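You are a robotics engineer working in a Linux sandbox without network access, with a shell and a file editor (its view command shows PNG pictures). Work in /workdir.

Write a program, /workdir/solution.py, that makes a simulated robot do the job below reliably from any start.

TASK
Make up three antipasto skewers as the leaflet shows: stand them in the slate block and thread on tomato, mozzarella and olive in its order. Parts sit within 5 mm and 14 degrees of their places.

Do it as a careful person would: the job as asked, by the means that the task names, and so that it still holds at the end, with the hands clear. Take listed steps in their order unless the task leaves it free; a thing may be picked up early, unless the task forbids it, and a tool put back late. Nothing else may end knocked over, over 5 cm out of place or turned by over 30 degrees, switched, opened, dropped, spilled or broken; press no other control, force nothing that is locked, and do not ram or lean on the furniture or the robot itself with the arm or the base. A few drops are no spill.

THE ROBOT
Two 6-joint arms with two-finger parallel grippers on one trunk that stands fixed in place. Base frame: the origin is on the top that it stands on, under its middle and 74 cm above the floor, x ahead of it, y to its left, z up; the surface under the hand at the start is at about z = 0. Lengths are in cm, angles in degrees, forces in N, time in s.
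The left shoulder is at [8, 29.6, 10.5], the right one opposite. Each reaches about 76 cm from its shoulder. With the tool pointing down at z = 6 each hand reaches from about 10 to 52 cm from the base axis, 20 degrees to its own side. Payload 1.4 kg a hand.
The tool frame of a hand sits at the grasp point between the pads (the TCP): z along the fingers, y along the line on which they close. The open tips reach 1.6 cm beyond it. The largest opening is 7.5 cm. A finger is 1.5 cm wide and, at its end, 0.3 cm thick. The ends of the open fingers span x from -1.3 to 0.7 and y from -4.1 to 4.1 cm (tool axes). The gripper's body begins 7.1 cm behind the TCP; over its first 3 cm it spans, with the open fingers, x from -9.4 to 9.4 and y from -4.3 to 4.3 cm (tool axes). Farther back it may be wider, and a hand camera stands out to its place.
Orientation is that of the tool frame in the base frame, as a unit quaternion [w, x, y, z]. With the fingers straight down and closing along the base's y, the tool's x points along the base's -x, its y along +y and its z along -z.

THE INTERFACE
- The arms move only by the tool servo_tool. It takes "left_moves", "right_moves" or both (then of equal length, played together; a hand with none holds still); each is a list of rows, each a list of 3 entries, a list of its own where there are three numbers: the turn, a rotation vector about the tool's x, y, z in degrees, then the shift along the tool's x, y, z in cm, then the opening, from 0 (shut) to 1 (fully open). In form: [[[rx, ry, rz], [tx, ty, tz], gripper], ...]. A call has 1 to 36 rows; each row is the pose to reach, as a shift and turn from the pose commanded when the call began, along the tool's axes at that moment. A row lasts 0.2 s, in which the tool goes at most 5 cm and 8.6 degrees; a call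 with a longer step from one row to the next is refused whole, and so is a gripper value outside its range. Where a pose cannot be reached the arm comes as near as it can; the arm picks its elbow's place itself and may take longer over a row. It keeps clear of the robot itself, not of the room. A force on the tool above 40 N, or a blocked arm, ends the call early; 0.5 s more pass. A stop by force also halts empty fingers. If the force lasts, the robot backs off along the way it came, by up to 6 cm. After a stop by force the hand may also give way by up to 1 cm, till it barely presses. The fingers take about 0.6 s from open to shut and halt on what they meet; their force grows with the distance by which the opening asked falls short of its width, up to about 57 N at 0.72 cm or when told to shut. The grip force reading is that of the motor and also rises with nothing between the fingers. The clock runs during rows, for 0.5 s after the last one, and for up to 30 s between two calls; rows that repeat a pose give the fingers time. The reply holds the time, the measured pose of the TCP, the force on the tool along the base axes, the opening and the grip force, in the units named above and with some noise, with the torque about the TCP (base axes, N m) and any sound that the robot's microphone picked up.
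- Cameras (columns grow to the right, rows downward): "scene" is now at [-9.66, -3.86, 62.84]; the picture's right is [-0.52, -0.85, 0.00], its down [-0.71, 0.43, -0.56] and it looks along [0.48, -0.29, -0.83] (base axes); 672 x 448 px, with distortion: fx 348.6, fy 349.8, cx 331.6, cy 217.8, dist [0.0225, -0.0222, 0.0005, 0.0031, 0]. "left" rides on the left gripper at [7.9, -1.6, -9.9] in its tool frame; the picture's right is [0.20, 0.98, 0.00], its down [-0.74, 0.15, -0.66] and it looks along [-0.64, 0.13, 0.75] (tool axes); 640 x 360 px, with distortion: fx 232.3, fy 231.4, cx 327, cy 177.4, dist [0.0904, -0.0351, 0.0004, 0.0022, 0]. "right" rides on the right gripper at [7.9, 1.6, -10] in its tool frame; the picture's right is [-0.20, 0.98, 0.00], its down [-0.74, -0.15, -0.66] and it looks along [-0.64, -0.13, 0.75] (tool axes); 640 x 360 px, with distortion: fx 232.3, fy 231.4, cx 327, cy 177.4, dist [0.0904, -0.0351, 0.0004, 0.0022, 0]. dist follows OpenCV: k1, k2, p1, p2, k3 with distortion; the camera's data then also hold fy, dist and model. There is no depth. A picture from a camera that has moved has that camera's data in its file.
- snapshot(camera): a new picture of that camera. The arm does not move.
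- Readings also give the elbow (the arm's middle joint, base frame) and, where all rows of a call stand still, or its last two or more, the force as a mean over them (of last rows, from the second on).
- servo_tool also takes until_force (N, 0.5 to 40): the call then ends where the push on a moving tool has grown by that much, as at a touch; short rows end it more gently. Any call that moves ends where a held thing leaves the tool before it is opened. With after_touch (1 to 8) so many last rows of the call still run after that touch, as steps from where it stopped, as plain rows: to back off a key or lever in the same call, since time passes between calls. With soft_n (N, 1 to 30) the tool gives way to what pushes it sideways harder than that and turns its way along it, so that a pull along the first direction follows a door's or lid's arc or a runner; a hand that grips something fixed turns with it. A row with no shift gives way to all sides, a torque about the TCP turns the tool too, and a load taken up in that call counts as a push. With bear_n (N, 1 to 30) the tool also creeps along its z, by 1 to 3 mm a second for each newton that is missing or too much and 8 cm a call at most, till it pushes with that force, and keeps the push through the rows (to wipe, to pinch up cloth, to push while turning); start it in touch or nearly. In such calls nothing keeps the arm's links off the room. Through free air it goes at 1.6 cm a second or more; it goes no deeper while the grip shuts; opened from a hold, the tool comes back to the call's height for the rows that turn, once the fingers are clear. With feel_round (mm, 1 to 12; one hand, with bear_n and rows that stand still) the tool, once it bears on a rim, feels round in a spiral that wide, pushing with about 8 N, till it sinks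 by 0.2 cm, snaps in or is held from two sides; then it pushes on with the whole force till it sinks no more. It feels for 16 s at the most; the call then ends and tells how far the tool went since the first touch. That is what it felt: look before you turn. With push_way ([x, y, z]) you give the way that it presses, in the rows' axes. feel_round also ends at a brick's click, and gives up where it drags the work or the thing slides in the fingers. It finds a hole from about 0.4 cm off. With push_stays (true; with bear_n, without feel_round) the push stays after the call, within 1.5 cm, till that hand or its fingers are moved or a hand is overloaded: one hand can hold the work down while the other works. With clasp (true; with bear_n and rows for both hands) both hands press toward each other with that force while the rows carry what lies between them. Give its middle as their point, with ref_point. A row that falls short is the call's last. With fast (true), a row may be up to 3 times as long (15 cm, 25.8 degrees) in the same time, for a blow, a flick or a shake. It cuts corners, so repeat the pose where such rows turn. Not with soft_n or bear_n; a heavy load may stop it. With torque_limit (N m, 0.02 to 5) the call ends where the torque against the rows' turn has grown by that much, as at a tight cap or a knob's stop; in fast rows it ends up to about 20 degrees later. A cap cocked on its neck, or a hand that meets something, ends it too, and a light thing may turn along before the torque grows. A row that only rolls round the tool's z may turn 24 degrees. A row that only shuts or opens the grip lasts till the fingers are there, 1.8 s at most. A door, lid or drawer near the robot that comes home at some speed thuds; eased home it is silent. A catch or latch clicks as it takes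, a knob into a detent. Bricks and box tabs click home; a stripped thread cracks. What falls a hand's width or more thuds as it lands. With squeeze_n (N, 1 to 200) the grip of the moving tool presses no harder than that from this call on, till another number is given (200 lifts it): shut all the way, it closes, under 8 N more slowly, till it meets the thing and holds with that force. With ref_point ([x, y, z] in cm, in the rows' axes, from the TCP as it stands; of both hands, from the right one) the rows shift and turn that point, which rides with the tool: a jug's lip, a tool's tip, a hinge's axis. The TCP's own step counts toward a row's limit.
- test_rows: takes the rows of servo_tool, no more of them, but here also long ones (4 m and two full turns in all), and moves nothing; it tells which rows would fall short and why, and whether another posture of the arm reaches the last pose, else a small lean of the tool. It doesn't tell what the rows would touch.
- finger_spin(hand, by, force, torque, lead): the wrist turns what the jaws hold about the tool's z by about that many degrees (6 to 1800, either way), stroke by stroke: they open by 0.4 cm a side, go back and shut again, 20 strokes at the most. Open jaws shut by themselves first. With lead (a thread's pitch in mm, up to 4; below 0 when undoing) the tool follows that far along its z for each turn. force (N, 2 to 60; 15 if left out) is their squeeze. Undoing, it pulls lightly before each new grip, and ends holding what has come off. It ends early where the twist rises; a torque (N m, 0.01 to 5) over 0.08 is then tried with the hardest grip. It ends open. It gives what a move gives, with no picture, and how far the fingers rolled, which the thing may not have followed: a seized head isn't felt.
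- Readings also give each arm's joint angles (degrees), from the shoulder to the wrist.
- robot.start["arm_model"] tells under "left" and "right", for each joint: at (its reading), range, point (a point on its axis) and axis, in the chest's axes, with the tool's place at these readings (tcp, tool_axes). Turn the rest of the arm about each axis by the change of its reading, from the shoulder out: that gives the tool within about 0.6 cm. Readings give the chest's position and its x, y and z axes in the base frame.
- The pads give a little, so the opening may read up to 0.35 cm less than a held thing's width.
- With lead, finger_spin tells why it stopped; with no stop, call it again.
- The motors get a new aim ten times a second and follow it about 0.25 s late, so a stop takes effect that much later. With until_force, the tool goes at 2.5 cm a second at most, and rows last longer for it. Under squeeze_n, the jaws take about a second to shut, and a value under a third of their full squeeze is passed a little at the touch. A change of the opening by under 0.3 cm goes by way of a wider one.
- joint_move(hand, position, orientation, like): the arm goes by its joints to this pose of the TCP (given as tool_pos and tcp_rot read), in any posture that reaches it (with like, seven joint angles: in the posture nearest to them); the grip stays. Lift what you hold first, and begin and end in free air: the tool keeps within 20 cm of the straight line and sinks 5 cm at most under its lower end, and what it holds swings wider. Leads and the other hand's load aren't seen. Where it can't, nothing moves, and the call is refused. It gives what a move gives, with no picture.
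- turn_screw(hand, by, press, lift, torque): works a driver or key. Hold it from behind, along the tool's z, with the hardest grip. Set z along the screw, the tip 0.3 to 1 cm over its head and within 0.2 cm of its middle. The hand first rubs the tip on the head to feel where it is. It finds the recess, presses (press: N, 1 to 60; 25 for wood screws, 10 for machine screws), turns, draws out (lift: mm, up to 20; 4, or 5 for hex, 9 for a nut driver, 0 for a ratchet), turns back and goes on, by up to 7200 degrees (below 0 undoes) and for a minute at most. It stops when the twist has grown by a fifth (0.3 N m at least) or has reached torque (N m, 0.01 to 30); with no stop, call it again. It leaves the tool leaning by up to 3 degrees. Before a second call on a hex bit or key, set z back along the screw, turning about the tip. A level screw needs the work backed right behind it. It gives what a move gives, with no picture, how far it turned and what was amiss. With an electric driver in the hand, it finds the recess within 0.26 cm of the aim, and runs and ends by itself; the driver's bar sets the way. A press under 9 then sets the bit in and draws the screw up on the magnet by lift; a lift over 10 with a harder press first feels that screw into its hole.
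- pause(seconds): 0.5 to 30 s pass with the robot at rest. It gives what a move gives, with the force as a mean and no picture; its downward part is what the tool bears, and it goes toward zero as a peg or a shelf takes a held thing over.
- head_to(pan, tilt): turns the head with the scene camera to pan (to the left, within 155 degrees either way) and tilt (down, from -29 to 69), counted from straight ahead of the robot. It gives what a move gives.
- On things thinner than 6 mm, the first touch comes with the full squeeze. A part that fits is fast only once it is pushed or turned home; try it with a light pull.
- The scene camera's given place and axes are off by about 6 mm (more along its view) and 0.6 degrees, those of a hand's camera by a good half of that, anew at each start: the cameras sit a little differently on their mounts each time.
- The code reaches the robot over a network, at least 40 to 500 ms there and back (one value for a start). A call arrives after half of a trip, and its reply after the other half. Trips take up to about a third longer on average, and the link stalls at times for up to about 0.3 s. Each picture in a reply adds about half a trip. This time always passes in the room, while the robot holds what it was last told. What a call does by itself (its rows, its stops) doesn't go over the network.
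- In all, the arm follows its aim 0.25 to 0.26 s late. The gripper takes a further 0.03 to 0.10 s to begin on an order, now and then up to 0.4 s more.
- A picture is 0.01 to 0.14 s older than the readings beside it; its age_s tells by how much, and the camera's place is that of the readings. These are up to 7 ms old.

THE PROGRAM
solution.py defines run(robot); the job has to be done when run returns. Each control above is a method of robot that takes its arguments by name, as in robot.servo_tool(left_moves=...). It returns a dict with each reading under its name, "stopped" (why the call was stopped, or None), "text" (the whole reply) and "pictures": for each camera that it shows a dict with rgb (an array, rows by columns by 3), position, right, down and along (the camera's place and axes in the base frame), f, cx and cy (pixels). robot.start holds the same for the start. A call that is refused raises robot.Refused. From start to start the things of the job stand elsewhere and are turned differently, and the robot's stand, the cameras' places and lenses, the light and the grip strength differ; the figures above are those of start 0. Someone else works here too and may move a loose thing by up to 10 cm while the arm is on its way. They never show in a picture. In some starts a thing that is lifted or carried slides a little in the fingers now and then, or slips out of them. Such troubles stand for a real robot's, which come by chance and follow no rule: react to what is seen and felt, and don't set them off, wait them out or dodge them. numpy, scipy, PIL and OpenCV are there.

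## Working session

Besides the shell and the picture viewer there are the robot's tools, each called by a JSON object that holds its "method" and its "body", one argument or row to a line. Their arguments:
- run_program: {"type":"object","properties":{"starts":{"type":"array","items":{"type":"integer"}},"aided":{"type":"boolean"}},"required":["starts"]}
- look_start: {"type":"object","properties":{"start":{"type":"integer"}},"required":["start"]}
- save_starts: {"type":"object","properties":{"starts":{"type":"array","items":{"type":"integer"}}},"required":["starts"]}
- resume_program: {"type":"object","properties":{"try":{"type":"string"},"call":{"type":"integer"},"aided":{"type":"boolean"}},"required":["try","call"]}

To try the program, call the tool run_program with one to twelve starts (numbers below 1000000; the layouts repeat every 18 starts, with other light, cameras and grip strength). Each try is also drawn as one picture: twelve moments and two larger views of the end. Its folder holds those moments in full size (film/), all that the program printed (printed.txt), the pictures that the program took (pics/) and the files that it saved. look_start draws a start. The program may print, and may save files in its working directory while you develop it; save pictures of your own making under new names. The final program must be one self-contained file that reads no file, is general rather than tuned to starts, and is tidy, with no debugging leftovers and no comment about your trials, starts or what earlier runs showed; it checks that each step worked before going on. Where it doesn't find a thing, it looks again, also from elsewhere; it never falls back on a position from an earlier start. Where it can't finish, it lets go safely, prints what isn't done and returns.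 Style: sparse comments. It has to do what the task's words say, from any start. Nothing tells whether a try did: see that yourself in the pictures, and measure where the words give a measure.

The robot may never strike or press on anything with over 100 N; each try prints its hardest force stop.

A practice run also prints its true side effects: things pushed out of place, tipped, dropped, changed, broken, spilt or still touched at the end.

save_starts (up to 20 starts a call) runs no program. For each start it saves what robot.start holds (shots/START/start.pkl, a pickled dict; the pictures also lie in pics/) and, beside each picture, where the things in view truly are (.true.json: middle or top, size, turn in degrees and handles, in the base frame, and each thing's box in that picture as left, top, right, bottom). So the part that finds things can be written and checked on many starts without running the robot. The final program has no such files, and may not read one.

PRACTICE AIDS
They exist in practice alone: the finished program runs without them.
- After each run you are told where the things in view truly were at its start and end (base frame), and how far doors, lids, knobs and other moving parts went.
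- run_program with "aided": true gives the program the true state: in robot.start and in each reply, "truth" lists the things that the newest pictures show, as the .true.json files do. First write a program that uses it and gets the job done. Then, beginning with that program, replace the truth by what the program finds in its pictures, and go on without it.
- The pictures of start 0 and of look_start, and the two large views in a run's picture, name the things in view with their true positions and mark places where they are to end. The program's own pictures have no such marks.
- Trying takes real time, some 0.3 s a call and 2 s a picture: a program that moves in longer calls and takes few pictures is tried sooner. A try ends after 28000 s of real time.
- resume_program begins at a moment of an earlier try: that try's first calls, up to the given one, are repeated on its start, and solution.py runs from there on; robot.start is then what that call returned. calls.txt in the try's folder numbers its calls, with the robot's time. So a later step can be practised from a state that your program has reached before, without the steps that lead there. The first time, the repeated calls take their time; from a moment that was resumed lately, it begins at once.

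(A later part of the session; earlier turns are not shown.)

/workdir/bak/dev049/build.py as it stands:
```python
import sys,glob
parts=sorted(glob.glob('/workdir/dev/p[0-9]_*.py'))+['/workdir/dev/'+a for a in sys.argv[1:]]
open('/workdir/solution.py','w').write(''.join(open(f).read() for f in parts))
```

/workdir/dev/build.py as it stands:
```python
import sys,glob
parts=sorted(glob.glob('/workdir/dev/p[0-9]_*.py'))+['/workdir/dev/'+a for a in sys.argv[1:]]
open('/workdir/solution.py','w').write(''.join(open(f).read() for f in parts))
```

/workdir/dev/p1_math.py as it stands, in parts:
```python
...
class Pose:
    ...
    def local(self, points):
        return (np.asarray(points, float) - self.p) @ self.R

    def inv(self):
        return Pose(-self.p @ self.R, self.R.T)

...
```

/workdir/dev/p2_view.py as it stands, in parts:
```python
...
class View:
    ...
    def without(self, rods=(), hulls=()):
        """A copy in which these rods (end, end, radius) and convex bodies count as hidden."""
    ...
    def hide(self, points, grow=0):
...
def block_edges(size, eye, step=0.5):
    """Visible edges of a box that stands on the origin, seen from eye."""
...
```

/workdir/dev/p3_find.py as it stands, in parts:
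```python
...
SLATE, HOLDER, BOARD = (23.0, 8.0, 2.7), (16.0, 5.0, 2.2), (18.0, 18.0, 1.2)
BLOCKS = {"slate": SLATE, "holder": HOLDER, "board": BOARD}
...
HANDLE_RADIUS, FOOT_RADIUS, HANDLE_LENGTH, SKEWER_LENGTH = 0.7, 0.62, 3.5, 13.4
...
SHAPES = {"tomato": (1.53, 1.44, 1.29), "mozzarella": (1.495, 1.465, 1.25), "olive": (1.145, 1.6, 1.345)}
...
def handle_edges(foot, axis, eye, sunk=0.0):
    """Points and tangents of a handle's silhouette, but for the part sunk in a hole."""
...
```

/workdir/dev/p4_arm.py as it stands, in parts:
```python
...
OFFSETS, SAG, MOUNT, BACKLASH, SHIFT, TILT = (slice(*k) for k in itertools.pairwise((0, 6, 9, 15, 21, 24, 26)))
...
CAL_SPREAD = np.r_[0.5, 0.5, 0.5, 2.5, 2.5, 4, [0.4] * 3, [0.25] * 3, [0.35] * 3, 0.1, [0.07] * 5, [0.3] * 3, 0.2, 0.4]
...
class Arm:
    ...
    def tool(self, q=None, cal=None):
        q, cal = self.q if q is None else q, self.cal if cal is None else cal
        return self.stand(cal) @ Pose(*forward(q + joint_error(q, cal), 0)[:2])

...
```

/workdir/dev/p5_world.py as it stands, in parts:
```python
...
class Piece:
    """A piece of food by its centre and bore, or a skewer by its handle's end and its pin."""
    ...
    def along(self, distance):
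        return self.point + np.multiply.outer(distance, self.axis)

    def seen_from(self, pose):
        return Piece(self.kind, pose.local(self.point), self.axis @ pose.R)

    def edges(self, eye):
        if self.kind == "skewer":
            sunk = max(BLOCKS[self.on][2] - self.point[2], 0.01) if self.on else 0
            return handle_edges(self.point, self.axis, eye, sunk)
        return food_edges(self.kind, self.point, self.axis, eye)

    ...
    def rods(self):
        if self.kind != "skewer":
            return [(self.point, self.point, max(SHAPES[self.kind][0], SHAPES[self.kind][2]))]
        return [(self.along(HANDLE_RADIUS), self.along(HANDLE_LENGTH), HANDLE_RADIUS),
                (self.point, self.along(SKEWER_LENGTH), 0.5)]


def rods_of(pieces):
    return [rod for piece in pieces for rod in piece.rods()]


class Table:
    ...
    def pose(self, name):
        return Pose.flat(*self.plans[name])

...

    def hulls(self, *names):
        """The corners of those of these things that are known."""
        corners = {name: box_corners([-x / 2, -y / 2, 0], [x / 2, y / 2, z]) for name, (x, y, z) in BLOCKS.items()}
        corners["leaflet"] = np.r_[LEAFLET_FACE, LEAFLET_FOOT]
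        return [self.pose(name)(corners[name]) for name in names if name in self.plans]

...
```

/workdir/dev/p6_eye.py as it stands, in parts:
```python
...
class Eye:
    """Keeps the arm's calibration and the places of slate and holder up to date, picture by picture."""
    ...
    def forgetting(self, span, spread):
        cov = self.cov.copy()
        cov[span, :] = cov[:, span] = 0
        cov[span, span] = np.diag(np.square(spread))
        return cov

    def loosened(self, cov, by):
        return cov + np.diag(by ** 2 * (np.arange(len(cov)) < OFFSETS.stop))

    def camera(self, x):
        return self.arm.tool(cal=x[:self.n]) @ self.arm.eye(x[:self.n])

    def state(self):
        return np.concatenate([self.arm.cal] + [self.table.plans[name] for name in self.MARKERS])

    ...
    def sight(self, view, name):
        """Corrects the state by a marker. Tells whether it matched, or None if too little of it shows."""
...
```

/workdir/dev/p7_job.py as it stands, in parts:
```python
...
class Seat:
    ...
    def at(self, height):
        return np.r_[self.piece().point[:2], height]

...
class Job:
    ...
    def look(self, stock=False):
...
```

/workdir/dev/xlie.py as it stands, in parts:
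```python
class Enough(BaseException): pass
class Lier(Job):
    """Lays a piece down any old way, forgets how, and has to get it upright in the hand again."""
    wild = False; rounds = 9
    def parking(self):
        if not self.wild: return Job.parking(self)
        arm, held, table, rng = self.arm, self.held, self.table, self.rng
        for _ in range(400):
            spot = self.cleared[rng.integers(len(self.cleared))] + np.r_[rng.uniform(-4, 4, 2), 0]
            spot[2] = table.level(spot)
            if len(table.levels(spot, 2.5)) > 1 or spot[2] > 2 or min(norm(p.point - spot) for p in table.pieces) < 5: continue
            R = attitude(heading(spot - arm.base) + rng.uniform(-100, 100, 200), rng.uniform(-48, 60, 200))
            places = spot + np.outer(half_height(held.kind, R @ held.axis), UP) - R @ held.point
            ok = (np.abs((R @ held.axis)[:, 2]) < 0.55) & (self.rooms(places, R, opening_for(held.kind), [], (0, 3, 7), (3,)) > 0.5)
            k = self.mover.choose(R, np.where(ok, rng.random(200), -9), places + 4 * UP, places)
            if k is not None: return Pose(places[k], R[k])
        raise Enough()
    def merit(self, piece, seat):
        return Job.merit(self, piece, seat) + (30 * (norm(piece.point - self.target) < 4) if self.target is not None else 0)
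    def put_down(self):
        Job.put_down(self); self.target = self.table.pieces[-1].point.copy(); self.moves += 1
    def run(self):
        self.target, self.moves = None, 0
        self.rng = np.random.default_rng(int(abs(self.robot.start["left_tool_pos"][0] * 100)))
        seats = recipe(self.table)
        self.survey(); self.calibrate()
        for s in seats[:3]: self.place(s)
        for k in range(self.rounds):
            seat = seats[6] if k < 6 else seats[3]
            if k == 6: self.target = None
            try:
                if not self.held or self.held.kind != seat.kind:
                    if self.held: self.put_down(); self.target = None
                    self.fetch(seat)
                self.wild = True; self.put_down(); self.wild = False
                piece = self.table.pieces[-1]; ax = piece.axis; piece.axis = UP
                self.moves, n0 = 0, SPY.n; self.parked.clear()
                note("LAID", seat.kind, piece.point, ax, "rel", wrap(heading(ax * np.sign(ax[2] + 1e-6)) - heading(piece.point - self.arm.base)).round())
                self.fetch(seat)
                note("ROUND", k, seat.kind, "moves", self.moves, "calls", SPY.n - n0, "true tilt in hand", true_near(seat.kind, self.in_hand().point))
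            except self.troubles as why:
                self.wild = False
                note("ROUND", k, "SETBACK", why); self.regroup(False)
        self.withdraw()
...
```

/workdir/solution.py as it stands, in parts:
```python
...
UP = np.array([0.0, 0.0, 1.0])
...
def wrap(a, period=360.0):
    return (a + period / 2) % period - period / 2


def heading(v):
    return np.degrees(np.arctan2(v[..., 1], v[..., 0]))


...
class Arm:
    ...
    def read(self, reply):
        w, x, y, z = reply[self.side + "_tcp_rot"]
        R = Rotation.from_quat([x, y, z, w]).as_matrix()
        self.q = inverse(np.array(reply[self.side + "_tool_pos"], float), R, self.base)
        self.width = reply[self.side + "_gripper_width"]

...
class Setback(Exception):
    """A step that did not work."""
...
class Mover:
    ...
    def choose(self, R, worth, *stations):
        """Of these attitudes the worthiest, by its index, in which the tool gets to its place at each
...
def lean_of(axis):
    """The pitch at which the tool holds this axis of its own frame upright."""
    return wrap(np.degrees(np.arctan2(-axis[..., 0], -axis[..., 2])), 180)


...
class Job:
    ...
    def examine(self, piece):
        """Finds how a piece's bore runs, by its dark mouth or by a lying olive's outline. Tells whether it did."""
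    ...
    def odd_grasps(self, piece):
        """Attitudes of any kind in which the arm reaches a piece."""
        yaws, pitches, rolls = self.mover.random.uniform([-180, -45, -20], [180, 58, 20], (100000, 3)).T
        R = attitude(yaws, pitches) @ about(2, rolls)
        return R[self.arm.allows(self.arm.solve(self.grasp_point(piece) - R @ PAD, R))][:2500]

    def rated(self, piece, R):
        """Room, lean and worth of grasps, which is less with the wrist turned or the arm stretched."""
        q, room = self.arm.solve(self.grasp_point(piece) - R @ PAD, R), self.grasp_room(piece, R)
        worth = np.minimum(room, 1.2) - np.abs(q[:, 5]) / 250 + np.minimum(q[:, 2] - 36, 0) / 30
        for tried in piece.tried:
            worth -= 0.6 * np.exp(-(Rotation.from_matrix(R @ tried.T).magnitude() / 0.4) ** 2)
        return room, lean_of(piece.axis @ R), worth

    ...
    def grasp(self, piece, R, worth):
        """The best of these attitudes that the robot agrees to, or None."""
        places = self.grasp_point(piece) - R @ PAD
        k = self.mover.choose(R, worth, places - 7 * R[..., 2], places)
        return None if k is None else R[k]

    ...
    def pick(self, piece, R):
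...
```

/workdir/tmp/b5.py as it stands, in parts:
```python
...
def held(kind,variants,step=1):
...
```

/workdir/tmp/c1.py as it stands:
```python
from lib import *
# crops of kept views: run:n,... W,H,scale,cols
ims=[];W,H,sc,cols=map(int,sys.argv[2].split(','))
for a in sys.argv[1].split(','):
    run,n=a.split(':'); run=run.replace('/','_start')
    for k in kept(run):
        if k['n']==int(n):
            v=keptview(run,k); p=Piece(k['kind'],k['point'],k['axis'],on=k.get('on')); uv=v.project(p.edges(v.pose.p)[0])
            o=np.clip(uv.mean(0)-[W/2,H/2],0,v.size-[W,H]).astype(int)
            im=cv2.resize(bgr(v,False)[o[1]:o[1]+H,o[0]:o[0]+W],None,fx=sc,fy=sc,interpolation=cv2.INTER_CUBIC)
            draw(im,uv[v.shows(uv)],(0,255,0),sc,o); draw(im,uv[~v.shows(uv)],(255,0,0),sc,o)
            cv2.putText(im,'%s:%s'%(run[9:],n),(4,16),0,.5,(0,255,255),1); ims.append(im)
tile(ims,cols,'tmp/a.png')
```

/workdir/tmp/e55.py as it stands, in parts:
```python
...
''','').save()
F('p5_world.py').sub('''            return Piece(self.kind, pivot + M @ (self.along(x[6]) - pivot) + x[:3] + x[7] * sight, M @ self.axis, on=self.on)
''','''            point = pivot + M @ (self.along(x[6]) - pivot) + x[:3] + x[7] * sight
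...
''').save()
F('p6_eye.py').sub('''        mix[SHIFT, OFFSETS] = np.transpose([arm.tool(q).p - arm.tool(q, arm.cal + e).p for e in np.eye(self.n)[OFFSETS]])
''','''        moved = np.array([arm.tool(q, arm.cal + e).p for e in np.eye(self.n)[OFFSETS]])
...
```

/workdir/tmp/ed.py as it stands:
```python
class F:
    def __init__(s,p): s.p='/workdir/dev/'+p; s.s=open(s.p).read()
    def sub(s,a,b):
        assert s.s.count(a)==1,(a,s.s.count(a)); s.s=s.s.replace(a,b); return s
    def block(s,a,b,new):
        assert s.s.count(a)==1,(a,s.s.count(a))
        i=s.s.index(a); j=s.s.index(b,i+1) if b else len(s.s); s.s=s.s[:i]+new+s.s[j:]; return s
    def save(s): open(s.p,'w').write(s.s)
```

View /workdir/tmp/a.png

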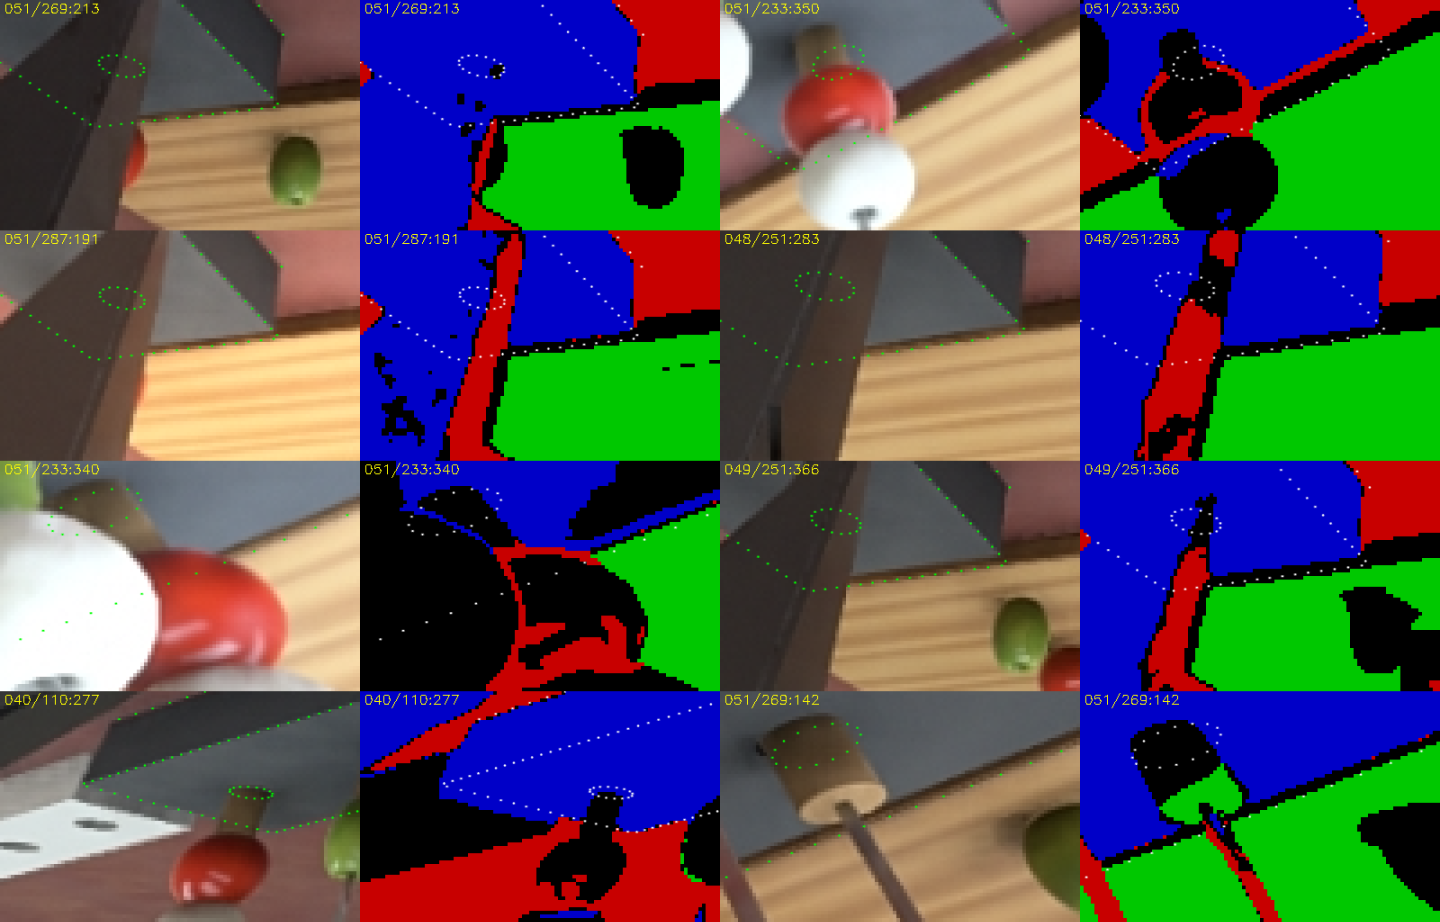

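```bash
cd /workdir; export PYTHONPATH=$PYTHONPATH:tmp; cat > tmp/va.py <<'E'
def _rods(self):
    if self.kind != "skewer":
        return [(self.point, self.point, max(SHAPES[self.kind][0], SHAPES[self.kind][2]))]
    sunk = max(BLOCKS[self.on][2] - self.point[2], 0) if self.on else 0
    return [(self.along(sunk + HANDLE_RADIUS), self.along(HANDLE_LENGTH), HANDLE_RADIUS),
            (self.along(HANDLE_LENGTH), self.along(SKEWER_LENGTH), 0.5)]
Piece.rods=_rods
E
cat > tmp/vb.py <<'E'
def _look(self, held=None):
    arm, table = self.arm, self.table
    arm.cal[BACKLASH] = 0
    self.cov = self.loosened(self.forgetting(BACKLASH, CAL_SPREAD[BACKLASH]), 0.02)
    view = arm.look()
    things = table.pieces + ([held.seen_from(arm.tool().inv())] if held else [])
    clear = view.without(rods_of(things))
    if "board" in table.plans:
        board = table.pose("board")
        points, tangents = block_edges(BOARD, board.local(view.pose.p), 1.0)
        for p, t in zip(board(points), tangents @ board.R.T):
            clear.hide([p - t, p + t], 3)
    view.sighted = {name: self.sight(clear, name) for name in self.MARKERS}
    view.pose = self.camera(self.state())
    return view
Eye.look=_look
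E
time python3 tmp/rep.py all a tmp/va.py; time python3 tmp/rep.py all ab tmp/va.py tmp/vb.py
```

```text
051_start233 err rms 0.12 max 0.18 (logged 0.40 0.91) refused 0 high []
051_start251 err rms 0.10 max 0.15 (logged 0.10 0.16) refused 0 high []
051_start269 err rms 0.10 max 0.15 (logged 0.11 0.16) refused 0 high [(256, 97, 96, 3.9)]
051_start287 err rms 0.10 max 0.17 (logged 0.10 0.19) refused 1 high [(443, 90, 83, 6.3)]
048_start233 err rms 0.10 max 0.17 (logged 0.10 0.16) refused 0 high []
042_start180 err rms 0.14 max 0.36 (logged 0.13 0.29) refused 1 high [(77, 88, 83, 4.3)]
042_start182 err rms 0.10 max 0.14 (logged 0.10 0.15) refused 1 high []
042_start185 err rms 0.11 max 0.14 (logged 0.11 0.15) refused 0 high []
042_start186 err rms 0.29 max 0.69 (logged 0.29 0.69) refused 0 high []
042_start190 err rms 0.12 max 0.28 (logged 0.12 0.28) refused 0 high []
042_start194 err rms 0.15 max 0.27 (logged 0.16 0.28) refused 1 high []
042_start197 err rms 0.13 max 0.18 (logged 0.13 0.20) refused 0 high [(415, 90, 80, 6.6)]
041_start146 err rms 0.08 max 0.13 (logged 0.09 0.13) refused 0 high []
032_start128 err rms 0.21 max 0.33 (logged 0.49 1.43) refused 0 high [(306, 86, 68, 3.9), (312, 91, 78, 4.8)]
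032_start138 err rms 0.27 max 0.48 (logged 0.29 0.50) refused 0 high [(183, 102, 102, 3.9)]
033_start128 err rms 0.09 max 0.16 (logged 0.12 0.20) refused 0 high [(290, 84, 67, 4.2)]
042_start187 err rms 0.15 max 0.27 (logged 0.15 0.27) refused 1 high []
042_start183 err rms 0.11 max 0.19 (logged 0.11 0.20) refused 0 high []
ALL 244 [0.11 0.22 0.41 0.69] surprise [1.   1.9  3.36]
051_start233 err rms 0.12 max 0.19 (logged 0.40 0.91) refused 0 high []
051_start251 err rms 0.10 max 0.15 (logged 0.10 0.16) refused 0 high []
051_start269 err rms 0.11 max 0.15 (logged 0.11 0.16) refused 0 high []
051_start287 err rms 0.10 max 0.16 (logged 0.10 0.19) refused 0 high []
048_start233 err rms 0.10 max 0.17 (logged 0.10 0.16) refused 0 high []
042_start180 err rms 0.14 max 0.36 (logged 0.13 0.29) refused 1 high [(77, 88, 83, 4.3)]
042_start182 err rms 0.10 max 0.14 (logged 0.10 0.15) refused 1 high []
042_start185 err rms 0.11 max 0.14 (logged 0.11 0.15) refused 0 high []
042_start186 err rms 0.29 max 0.69 (logged 0.29 0.69) refused 0 high []
042_start190 err rms 0.12 max 0.28 (logged 0.12 0.28) refused 0 high []
042_start194 err rms 0.15 max 0.27 (logged 0.16 0.28) refused 1 high []
042_start197 err rms 0.13 max 0.18 (logged 0.13 0.20) refused 1 high []
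041_start146 err rms 0.08 max 0.13 (logged 0.09 0.13) refused 0 high []
032_start128 err rms 0.20 max 0.33 (logged 0.49 1.43) refused 0 high [(306, 86, 69, 4.3)]
032_start138 err rms 0.27 max 0.48 (logged 0.29 0.50) refused 0 high [(183, 102, 102, 3.9)]
033_start128 err rms 0.10 max 0.18 (logged 0.12 0.20) refused 0 high [(290, 84, 70, 4.5)]
042_start187 err rms 0.17 max 0.31 (logged 0.15 0.27) refused 0 high []
042_start183 err rms 0.11 max 0.19 (logged 0.11 0.20) refused 0 high []
ALL 244 [0.11 0.22 0.4  0.69] surprise [0.9 1.8 3.2]
real	3m23.179s
user	6m22.460s
sys	0m2.768s

real	3m17.574s
user	6m16.844s
sys	0m2.429s
```

```bash
cd /workdir; export PYTHONPATH=$PYTHONPATH:tmp; cat > tmp/x.py <<'E'
from ed import F
f=F('p5_world.py')
f.sub('''    def edges(self, eye):
        if self.kind == "skewer":
            sunk = max(BLOCKS[self.on][2] - self.point[2], 0.01) if self.on else 0
            return handle_edges(self.point, self.axis, eye, sunk)
''','''    def sunk(self):
        """How deep a skewer stands in its block."""
        return max(BLOCKS[self.on][2] - self.point[2], 0.01) if self.on else 0

    def edges(self, eye):
        if self.kind == "skewer":
            return handle_edges(self.point, self.axis, eye, self.sunk())
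''')
f.sub('''        return [(self.along(HANDLE_RADIUS), self.along(HANDLE_LENGTH), HANDLE_RADIUS),
                (self.point, self.along(SKEWER_LENGTH), 0.5)]''','''        return [(self.along(self.sunk() + HANDLE_RADIUS), self.along(HANDLE_LENGTH), HANDLE_RADIUS),
                (self.along(HANDLE_LENGTH if self.on else 0), self.along(SKEWER_LENGTH), 0.5)]''')
f.sub('''    def hulls(self, *names):''','''    def apart(self, view, name):
        """A view in which the other blocks' edges count as hidden, lest they be taken for this one's."""
        view = view.without()
        for other in set(BLOCKS) & set(self.plans) - {name}:
            pose = self.pose(other)
            points, tangents = block_edges(BLOCKS[other], pose.local(view.pose.p), 1.0)
            for point, tangent in zip(pose(points), tangents @ pose.R.T):
                view.hide([point - tangent, point + tangent], 3)
        return view

    def hulls(self, *names):''').save()
f=F('p6_eye.py')
f.sub('''        view.pose = self.camera(self.state())
        fit = first =''','''        view = self.table.apart(view.at(self.camera(self.state())), name)
        fit = first =''').save()
E
python3 tmp/x.py; time python3 tmp/rep.py all c
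```

```text
051_start233 err rms 0.12 max 0.19 (logged 0.40 0.91) refused 0 high []
051_start251 err rms 0.10 max 0.15 (logged 0.10 0.16) refused 0 high []
051_start269 err rms 0.11 max 0.15 (logged 0.11 0.16) refused 0 high []
051_start287 err rms 0.10 max 0.16 (logged 0.10 0.19) refused 0 high []
048_start233 err rms 0.10 max 0.17 (logged 0.10 0.16) refused 0 high []
042_start180 err rms 0.14 max 0.36 (logged 0.13 0.29) refused 1 high []
042_start182 err rms 0.10 max 0.14 (logged 0.10 0.15) refused 0 high []
042_start185 err rms 0.11 max 0.14 (logged 0.11 0.15) refused 0 high []
042_start186 err rms 0.29 max 0.69 (logged 0.29 0.69) refused 0 high []
042_start190 err rms 0.12 max 0.29 (logged 0.12 0.28) refused 0 high []
042_start194 err rms 0.14 max 0.24 (logged 0.16 0.28) refused 1 high []
042_start197 err rms 0.13 max 0.18 (logged 0.13 0.20) refused 0 high []
041_start146 err rms 0.08 max 0.14 (logged 0.09 0.13) refused 0 high []
032_start128 err rms 0.22 max 0.34 (logged 0.49 1.43) refused 0 high []
032_start138 err rms 0.30 max 0.50 (logged 0.29 0.50) refused 0 high []
033_start128 err rms 0.09 max 0.18 (logged 0.12 0.20) refused 0 high []
042_start187 err rms 0.17 max 0.30 (logged 0.15 0.27) refused 0 high []
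042_start183 err rms 0.12 max 0.19 (logged 0.11 0.20) refused 0 high []
ALL 244 [0.11 0.23 0.43 0.69] surprise [0.9 1.8 3. ]
real	3m10.404s
user	6m5.565s
sys	0m2.447s
```

```bash
cd /workdir; export PYTHONPATH=$PYTHONPATH:tmp; rm -rf bak/dev052; cp -r dev bak/dev052; awk '$1>=270 && $1<=312' runs/042_start186/out.txt | grep -v "sight \|audit" | cut -c1-200; echo; grep "'err'" runs/043_start186/out.txt | cut -c1-160; python3 tmp/c1.py 042/186:284,042/186:288,042/186:292,032/138:302,032/138:306,032/138:311 120,100,3,3
```

```text
271 there mozzarella 27 1.0 True [ 0.11 -0.01  0.09] (array([36.5, 27.2,  8.6]), 0)
271 PLACED mozzarella [0.0, 0, 8.44]
274 examine mozzarella True [65.58 38.41  1.19] [-0.11 -0.03  0.99] 0.89 [-0. -0.  1.] (array([65.7, 38.3,  1.3]), 180)
275   grasp mozzarella [65.58 38.41  1.19] lean 35.0 pitch 35.0 yaw 0.0 1.85
277 track mozzarella 23 23 True [-0.02 -0.01  0.01] [65.62 38.37  1.26] 0.0 (array([65.7, 38.3,  1.3]), 180)
279 track mozzarella 23 23 True [-0. -0.  0.] [65.57 38.35  1.18] 0.0 (array([65.7, 38.3,  1.3]), 180)
283   regard mozzarella 0.67 24 moved [ 0.14  0.1  -0.14] depth -0.18 at [-0.06  0.1   0.69] 2.73
288 SLID mozzarella 17 36 21 36 [ 0.8  -0.24 -0.28] 0.0
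288   regard mozzarella 0.58 21 moved [-0.52  0.13  0.69] depth -0.02 at [-0.58  0.23  1.39] 2.73
288 align [ 0.76 -0.27 -0.1 ] ('TRUE off', array([ 0.13, -0.06,  2.1 ]), 'err', array([ 0.69,  0.04, -0.25]), 179)
292   regard mozzarella 0.56 20 moved [ 0.06 -0.02 -0.08] depth -0.1 at [-0.51  0.21  1.31] 2.73
292 align [-0.05 -0.04  0.09] ('TRUE off', array([-0.6, -0.1,  2.3]), 'err', array([ 0.56,  0.04, -0.26]), 180)
293    CALL off [1.09 0.04 2.18] [-0.26 -0.48 -3.2   0.12  0.03 -0.33] [ 11.07  -2.61 102.61  46.88 -20.93  32.73] []
294   regard mozzarella 0.64 23 moved [ 0.03  0.   -0.04] depth -0.09 at [-0.48  0.21  1.28] 2.73
294 onto True -0.24712136685019992 [0.1 0.  0.3] (array([42.4, 32.8, 15.6]), 177)
294 touched 15.65 15.4028786331498 [-0.18  0.06  0.05]
297   regard mozzarella 0.83 30 moved [ 0.01 -0.02  0.01] depth -0.08 at [-0.35  0.16  1.13] 2.73
301   regard mozzarella 0.53 19 moved [-0.    0.01 -0.01] depth -0.05 at [-0.36  0.17  1.12] 2.73
301 align [-0.11 -0.04  0.08] ('TRUE off', array([-0.51, -0.07,  2.2 ]), 'err', array([ 0.41, -0.  , -0.17]), 180)
306   regard mozzarella 0.58 21 moved [ 0.  0. -0.] depth -0.05 at [-0.35  0.17  1.11] 2.73
306 align [ 0.01 -0.05  0.  ] ('TRUE off', array([-0.41, -0.03,  2.1 ]), 'err', array([ 0.44, -0.01, -0.15]), 180)
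308   regard mozzarella 0.69 25 moved [ 0.01 -0.02  0.  ] depth -0.08 at [-0.35  0.15  1.12] 2.73
308 onto False -2.33553686350489 [0.9 1.  1.3] (array([41.4, 32.6, 13.5]), 179)
309 lowered False 8.91249154498636 [ 0.6 -0.8  1.7]
312 there mozzarella 23 1.0 True [-0.01 -0.    0.06] (array([41.6, 32.6,  8.5]), 180)
312 PLACED mozzarella [7.5, 0, 8.33]

145 align [0.08 0.   0.05] ('TRUE off', array([0.1 , 0.02, 2.  ]), 'err', array([-0.02, -0.  ,  0.04]), 1)
185 align [ 0.05 -0.03 -0.  ] ('TRUE off', array([ 0.02, -0.1 ,  2.  ]), 'err', array([ 0.04,  0.08, -0.01]), 2)
227 align [0.05 0.14 0.08] ('TRUE off', array([-0.02,  0.1 ,  2.1 ]), 'err', array([ 0.04,  0.04, -0.03]), 1)
232 align [-0.14  0.02 -0.13] ('TRUE off', array([-0.1 , -0.02,  1.9 ]), 'err', array([-0.04,  0.02, -0.04]), 1)
236 align [-0.02 -0.05 -0.01] ('TRUE off', array([ 0.02, -0.1 ,  2.  ]), 'err', array([-0.03,  0.05, -0.02]), 1)
278 align [ 0.03 -0.05 -0.06] ('TRUE off', array([ 0.12, -0.08,  2.  ]), 'err', array([-0.07,  0.04, -0.07]), 0)
322 align [ 0.05  0.07 -0.03] ('TRUE off', array([-0.02,  0.1 ,  2.  ]), 'err', array([ 0.05, -0.02, -0.04]), 1)
324 align [0.02 0.02 0.12] ('TRUE off', array([0. , 0. , 2.1]), 'err', array([0.02, 0.02, 0.01]), 0)
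368 align [ 0.07 -0.17 -0.03] ('TRUE off', array([ 0.13, -0.18,  2.  ]), 'err', array([-0.04,  0.02, -0.04]), 0)
370 align [ 0.01 -0.06  0.03] ('TRUE off', array([ 0.02, -0.1 ,  2.  ]), 'err', array([0.  , 0.04, 0.02]), 0)
411 align [ 0.04 -0.06  0.13] ('TRUE off', array([ 0.12, -0.08,  2.1 ]), 'err', array([-0.07,  0.03,  0.02]), 0)
454 align [-0.01 -0.05 -0.05] ('TRUE off', array([ 0.02, -0.1 ,  2.  ]), 'err', array([-0.01,  0.05, -0.06]), 0)
524 align [ 0.01 -0.04  0.06] ('TRUE off', array([0.1 , 0.02, 2.  ]), 'err', array([-0.08, -0.05,  0.05]), 0)
```

```bash
cd /workdir; python3 - <<'E'
s=open('dev/xlie.py').read()
s=s.replace("k = self.mover.choose(R, np.where(ok, rng.random(200), -9), places + 4 * UP, places)",
"""ax = R @ held.axis; ax = ax * np.sign(ax[:, 2:] + 1e-6)
            rel = np.abs(wrap(heading(ax) - heading(spot - arm.base)))
            if self.wild == 2: ok &= (rel < (35 if _ < 150 else 70)) & (ax[:, 2] > 0.1)
            k = self.mover.choose(R, np.where(ok, rng.random(200), -9), places + 4 * UP, places)""")
s=s.replace("""                piece = self.table.pieces[-1]; ax = piece.axis; piece.axis = UP
""","""                piece = self.table.pieces[-1]; self.examine(piece)
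                R = self.odd_grasps(piece); room, lean, worth = self.rated(piece, R)
                R = self.grasp(piece, R, np.where(room > 0.6, np.abs(R[..., 1] @ piece.axis) * 0 - np.abs(lean_of(R[:, 2]) - 15) / 50 - np.abs(R[:, 2, 1]) - np.abs(wrap(heading(R[..., 1]) - heading(piece.axis) - 90 * (k % 2), 180)) / 20, -9))
                if R is None: continue
                self.pick(piece, R); self.wild = 2; self.put_down(); self.wild = False
                piece = self.table.pieces[-1]; ax = piece.axis; piece.axis = UP
""")
s=s.replace("        raise Enough()\n","        raise Setback('no wild spot')\n").replace("rounds = 9","rounds = 8")
open('dev/xlie2.py','w').write(s)
E
python3 dev/build.py xbase.py xlie2.py; python3 -c "import ast;ast.parse(open('solution.py').read())"
```

```text
(no output)
```

{"method": "run_program", "body": {
  "starts": [251,219],
  "aided": true
}}

```text
start 251: the program ran to its end; ended at 1334 s after 771 calls; force stops 0; side effects: none; picture: runs/053_start251/film.png
truly, at the start (base frame, cm): buffet skewer middle [24.0, 14.8, 7.3], turned -135.0 degrees; cherry tomato middle [51.6, 45.3, 2.5], turned 145.0 degrees; mozzarella ball middle [66.1, 49.0, 1.3], turned -179.0 degrees; pitted olive middle [70.0, 43.0, 1.4], turned 32.0 degrees; buffet skewer middle [20.2, 11.0, 7.3], turned -135.0 degrees; pitted olive middle [36.1, 16.8, 1.4], turned 124.0 degrees; mozzarella ball middle [29.4, 34.9, 1.3], turned 166.0 degrees; cherry tomato middle [38.7, 48.5, 1.3], turned 114.0 degrees; buffet skewer middle [16.3, 7.1, 7.3], turned -135.0 degrees; cherry tomato middle [45.7, 18.0, 1.3], turned -120.0 degrees; mozzarella ball middle [38.0, 44.1, 1.4], turned 3.0 degrees; pitted olive middle [48.0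, 41.4, 2.6], turned 142.0 degrees; leaflet middle [50.6, -2.2, 13.3], turned -147.0 degrees; slate block middle [36.4, 27.2, 1.4], turned -135.0 degrees; beech board middle [55.2, 42.4, 0.6], turned -135.0 degrees
truly, at the end (base frame, cm):

start 219: the program ran to its end; ended at 1575 s after 790 calls; force stops 0; side effects: none; picture: runs/053_start219/film.png
truly, at the start (base frame, cm): cherry tomato middle [14.6, -19.2, 1.3], turned -92.0 degrees; mozzarella ball middle [46.7, -21.8, 1.3], turned 133.0 degrees; pitted olive middle [17.2, -11.4, 2.6], turned 82.0 degrees; pitted olive middle [20.7, -15.2, 2.6], turned 149.0 degrees; mozzarella ball middle [41.1, -18.5, 1.3], turned -92.0 degrees; cherry tomato middle [10.3, 0.0, 1.3], turned 34.0 degrees; buffet skewer middle [56.6, -47.4, 7.3], turned -45.0 degrees; cherry tomato middle [28.5, -3.1, 2.5], turned -32.0 degrees; mozzarella ball middle [25.7, -27.4, 1.3], turned -147.0 degrees; pitted olive middle [36.1, -12.8, 1.4], turned -71.0 degrees; slate block middle [36.4, -27.2, 1.4], turned -45.0 degrees; mozzarella tub middle [38.0, 30.9, 3.8], turned -54.0 degrees; green olives jar middle [27.9, 42.1, 8.0], turned -38.0 degrees; leaflet middle [52.3, -1.2, 13.3], turned -39.0 degrees; beech board middle [21.5, -7.9, 0.6], turned -49.0 degrees
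truly, at the end (base frame, cm):
```

```bash
cd /workdir; cp bak/final045.py solution.py; for s in 251 219; do echo == $s; grep -E "LAID|ROUND|guess|SETBACK|CALL|Error|cpu" runs/053_start$s/out.txt | cut -c1-200; done
```

```text
== 251
155 LAID mozzarella [26.87 37.42  1.55] [0.61 0.6  0.52] rel 25.0
176 guess True [0.61 0.53 0.59]
208 ROUND 0 mozzarella moves 1 calls 53 true tilt in hand (array([29.3, 35. ,  4.4]), 1)
243 LAID mozzarella [30.77 38.2   1.39] [-0.99  0.1  -0.  ] rel 156.0
289 ROUND 1 mozzarella moves 1 calls 46 true tilt in hand (array([30.6, 38.8,  4.4]), 1)
321 LAID mozzarella [27.04 35.59  1.28] [ 0.91 -0.31  0.29] rel -34.0
369 ROUND 2 mozzarella moves 1 calls 48 true tilt in hand (array([30.7, 38.8,  4.6]), 1)
408 LAID mozzarella [27.44 32.44  1.45] [-0.86 -0.52 -0.  ] rel -155.0
429 guess True [-0.92 -0.39 -0.  ]
459 ROUND 3 mozzarella moves 1 calls 51 true tilt in hand (array([30.6, 39.2,  4.4]), 1)
482 ROUND 4 SETBACK no wild spot
563 LAID mozzarella [26.58 28.54  1.43] [-0.96 -0.27 -0.  ] rel -160.0
570    CALL off [-1.54 -0.45  2.32] [-6.51 -4.72 -4.26 11.5   4.37 -6.22] [-30.59 -48.79 154.96  42.45  32.88 -36.74] ["left hand out of reach, approached as far as the arm can: row 3 (row 3: the arm 
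570 ROUND 5 SETBACK the hand was stopped before the mozzarella: it fell short
630 LAID tomato [25.95 34.99  1.58] [0.85 0.14 0.51] rel -5.0
690 ROUND 6 tomato moves 2 calls 60 true tilt in hand (array([26.3, 36.9,  4.5]), 1)
723 LAID tomato [28.51 38.5   1.48] [ 0.86 -0.07  0.5 ] rel -26.0
759 ROUND 7 tomato moves 1 calls 36 true tilt in hand (array([30.8, 39.3,  4.3]), 179)
771 cpu 420.51094296400004 pictures 223
== 219
155 ROUND 0 SETBACK no wild spot
240 LAID mozzarella [21.46 -1.57  2.58] [-0.78 -0.63 -0.  ] rel 158.0
261 ROUND 1 SETBACK the mozzarella is no longer where it was
315 LAID mozzarella [ 41.64 -21.62   1.42] [ 0.92 -0.1   0.37] rel -20.0
367    CALL off [ 0.12 -0.11  2.23] [-0.32 -2.87 -1.83  4.19 -0.02 -0.4 ] [ 66.05  22.24 109.3   70.68 -28.42 -53.35] []
382 ROUND 2 mozzarella moves 2 calls 67 true tilt in hand (array([ 25.6, -12.4,   5.7]), 179)
402 ROUND 3 SETBACK no wild spot
463 LAID mozzarella [24.61 -8.96  2.7 ] [0.8  0.39 0.46] rel -22.0
511 ROUND 4 mozzarella moves 1 calls 48 true tilt in hand (array([ 45.9, -25.1,   3.7]), 2)
544 LAID mozzarella [ 43.06 -16.5    1.42] [-0.95  0.05 -0.32] rel -23.0
593 ROUND 5 mozzarella moves 1 calls 49 true tilt in hand (array([ 45.7, -24.7,   3.9]), 2)
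648 LAID tomato [ 43.82 -12.85   1.28] [ 0.84 -0.1   0.54] rel -31.0
694 ROUND 6 tomato moves 1 calls 46 true tilt in hand (array([ 45.8, -24.3,   3.8]), 178)
731 LAID tomato [ 41.43 -10.35   1.34] [-1.   -0.07 -0.  ] rel 155.0
778 ROUND 7 tomato moves 1 calls 47 true tilt in hand (array([ 45.8, -25. ,   3.7]), 177)
790 cpu 570.558043287 pictures 234
```

```bash
cd /workdir; python3 dev/final.py; diff bak/final045.py solution.py
```

```text
lines 1944 dropped 34
undefined []
827a828,831
>     def sunk(self):
>         """How deep a skewer stands in its block."""
>         return max(BLOCKS[self.on][2] - self.point[2], 0.01) if self.on else 0
> 
830,831c834
<             sunk = max(BLOCKS[self.on][2] - self.point[2], 0.01) if self.on else 0
<             return handle_edges(self.point, self.axis, eye, sunk)
---
>             return handle_edges(self.point, self.axis, eye, self.sunk())
867,868c870,871
<         return [(self.along(HANDLE_RADIUS), self.along(HANDLE_LENGTH), HANDLE_RADIUS),
<                 (self.point, self.along(SKEWER_LENGTH), 0.5)]
---
>         return [(self.along(self.sunk() + HANDLE_RADIUS), self.along(HANDLE_LENGTH), HANDLE_RADIUS),
>                 (self.along(HANDLE_LENGTH if self.on else 0), self.along(SKEWER_LENGTH), 0.5)]
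909a913,922
>     def apart(self, view, name):
>         """A view in which the other blocks' edges count as hidden, lest they be taken for this one's."""
>         view = view.without()
>         for other in set(BLOCKS) & set(self.plans) - {name}:
>             pose = self.pose(other)
>             points, tangents = block_edges(BLOCKS[other], pose.local(view.pose.p), 1.0)
>             for point, tangent in zip(pose(points), tangents @ pose.R.T):
>                 view.hide([point - tangent, point + tangent], 3)
>         return view
> 
1089c1102,1103
<         """Lifts the hand a little, or moves it aside where that gains room sooner."""
---
>         """Lifts the hand a little, or moves it aside where that gains room sooner. A wall may be near,
>         so it goes neither outward nor much farther behind the leaflet."""
1091c1105,1108
<         ways = attitude(*grid(np.arange(0, 360, 20.0), [90, 120, 150, 180]))[..., 2]
---
>         ways = attitude(*grid(np.arange(0, 360, 10.0), [90, 120, 150, 180]))[..., 2]
>         ways = ways[ways @ unit((tool.p - arm.base) * [1, 1, 0]) < 0.01]
>         if "leaflet" in self.table.plans:
>             ways = ways[ways @ self.table.pose("leaflet").R[:, 1] < 0.25]
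1189c1206
<         view.pose = self.camera(self.state())
---
>         view = self.table.apart(view.at(self.camera(self.state())), name)
1292c1309
<         self.proof, self.cleared = {}, []
---
>         self.proof, self.cleared, self.parked = {}, [], []
1418,1419c1435,1437
<         """Finds how a piece's bore runs, by its dark mouth or by a lying olive's outline. Tells whether it did."""
<         misses = 0
---
>         """Finds how a piece's bore runs, by its dark mouth or by a lying olive's outline. Tells whether it is sure."""
>         misses, upright, from_above = 0, 0.0, False
>         hints = [(0.1, unit((piece.point - self.arm.base) * [1, 1, 0]))]
1430c1448,1449
<             if dark > 0.75 or lying:
---
>             upright += dark * (axis[2] > 0.95)
>             if dark > 0.75 or upright > 0.9 or lying:
1432a1452,1456
>             hints.append((dark, axis))
>             from_above |= angle(view.pose.p - piece.point, UP) < 42
>         if from_above:
>             # An upright bore would have shown. Without a hint, the mouth likely faces away from the arm.
>             piece.axis = resting(piece.kind, max(hints, key=lambda hint: hint[0])[1])
1571c1595,1596
<             R = attitude(heading(spot - arm.base) + yaws, pitches)
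---
>             out = heading(spot - arm.base)
>             R = attitude(out + yaws, pitches)
1576c1601,1604
<             worth += np.where(tilt < 17, 3 - tilt / 12, 0) - np.abs(yaws) / 250 - abs(norm(spot - arm.base) - 33) / 40
---
>             # What cannot be stood up yet is laid across the arm's line, where the wrist has the most play.
>             worth += np.where(tilt < 17, 3.5 - tilt / 12, np.abs(R @ held.axis @ about(2, out)[:, 1]))
>             worth -= np.abs(yaws) / 250 + abs(norm(spot - arm.base) - 33) / 40
>             worth -= 0.5 * sum(norm(spot - used) < 3.5 for used in self.parked)
1710a1739
>         self.parked.append(piece.point)
1847a1877
>         self.parked.clear()
```

```bash
cd /workdir; cp solution.py bak/final054.py; rm -rf bak/dev054; cp -r dev bak/dev054
```

```text
(no output)
```

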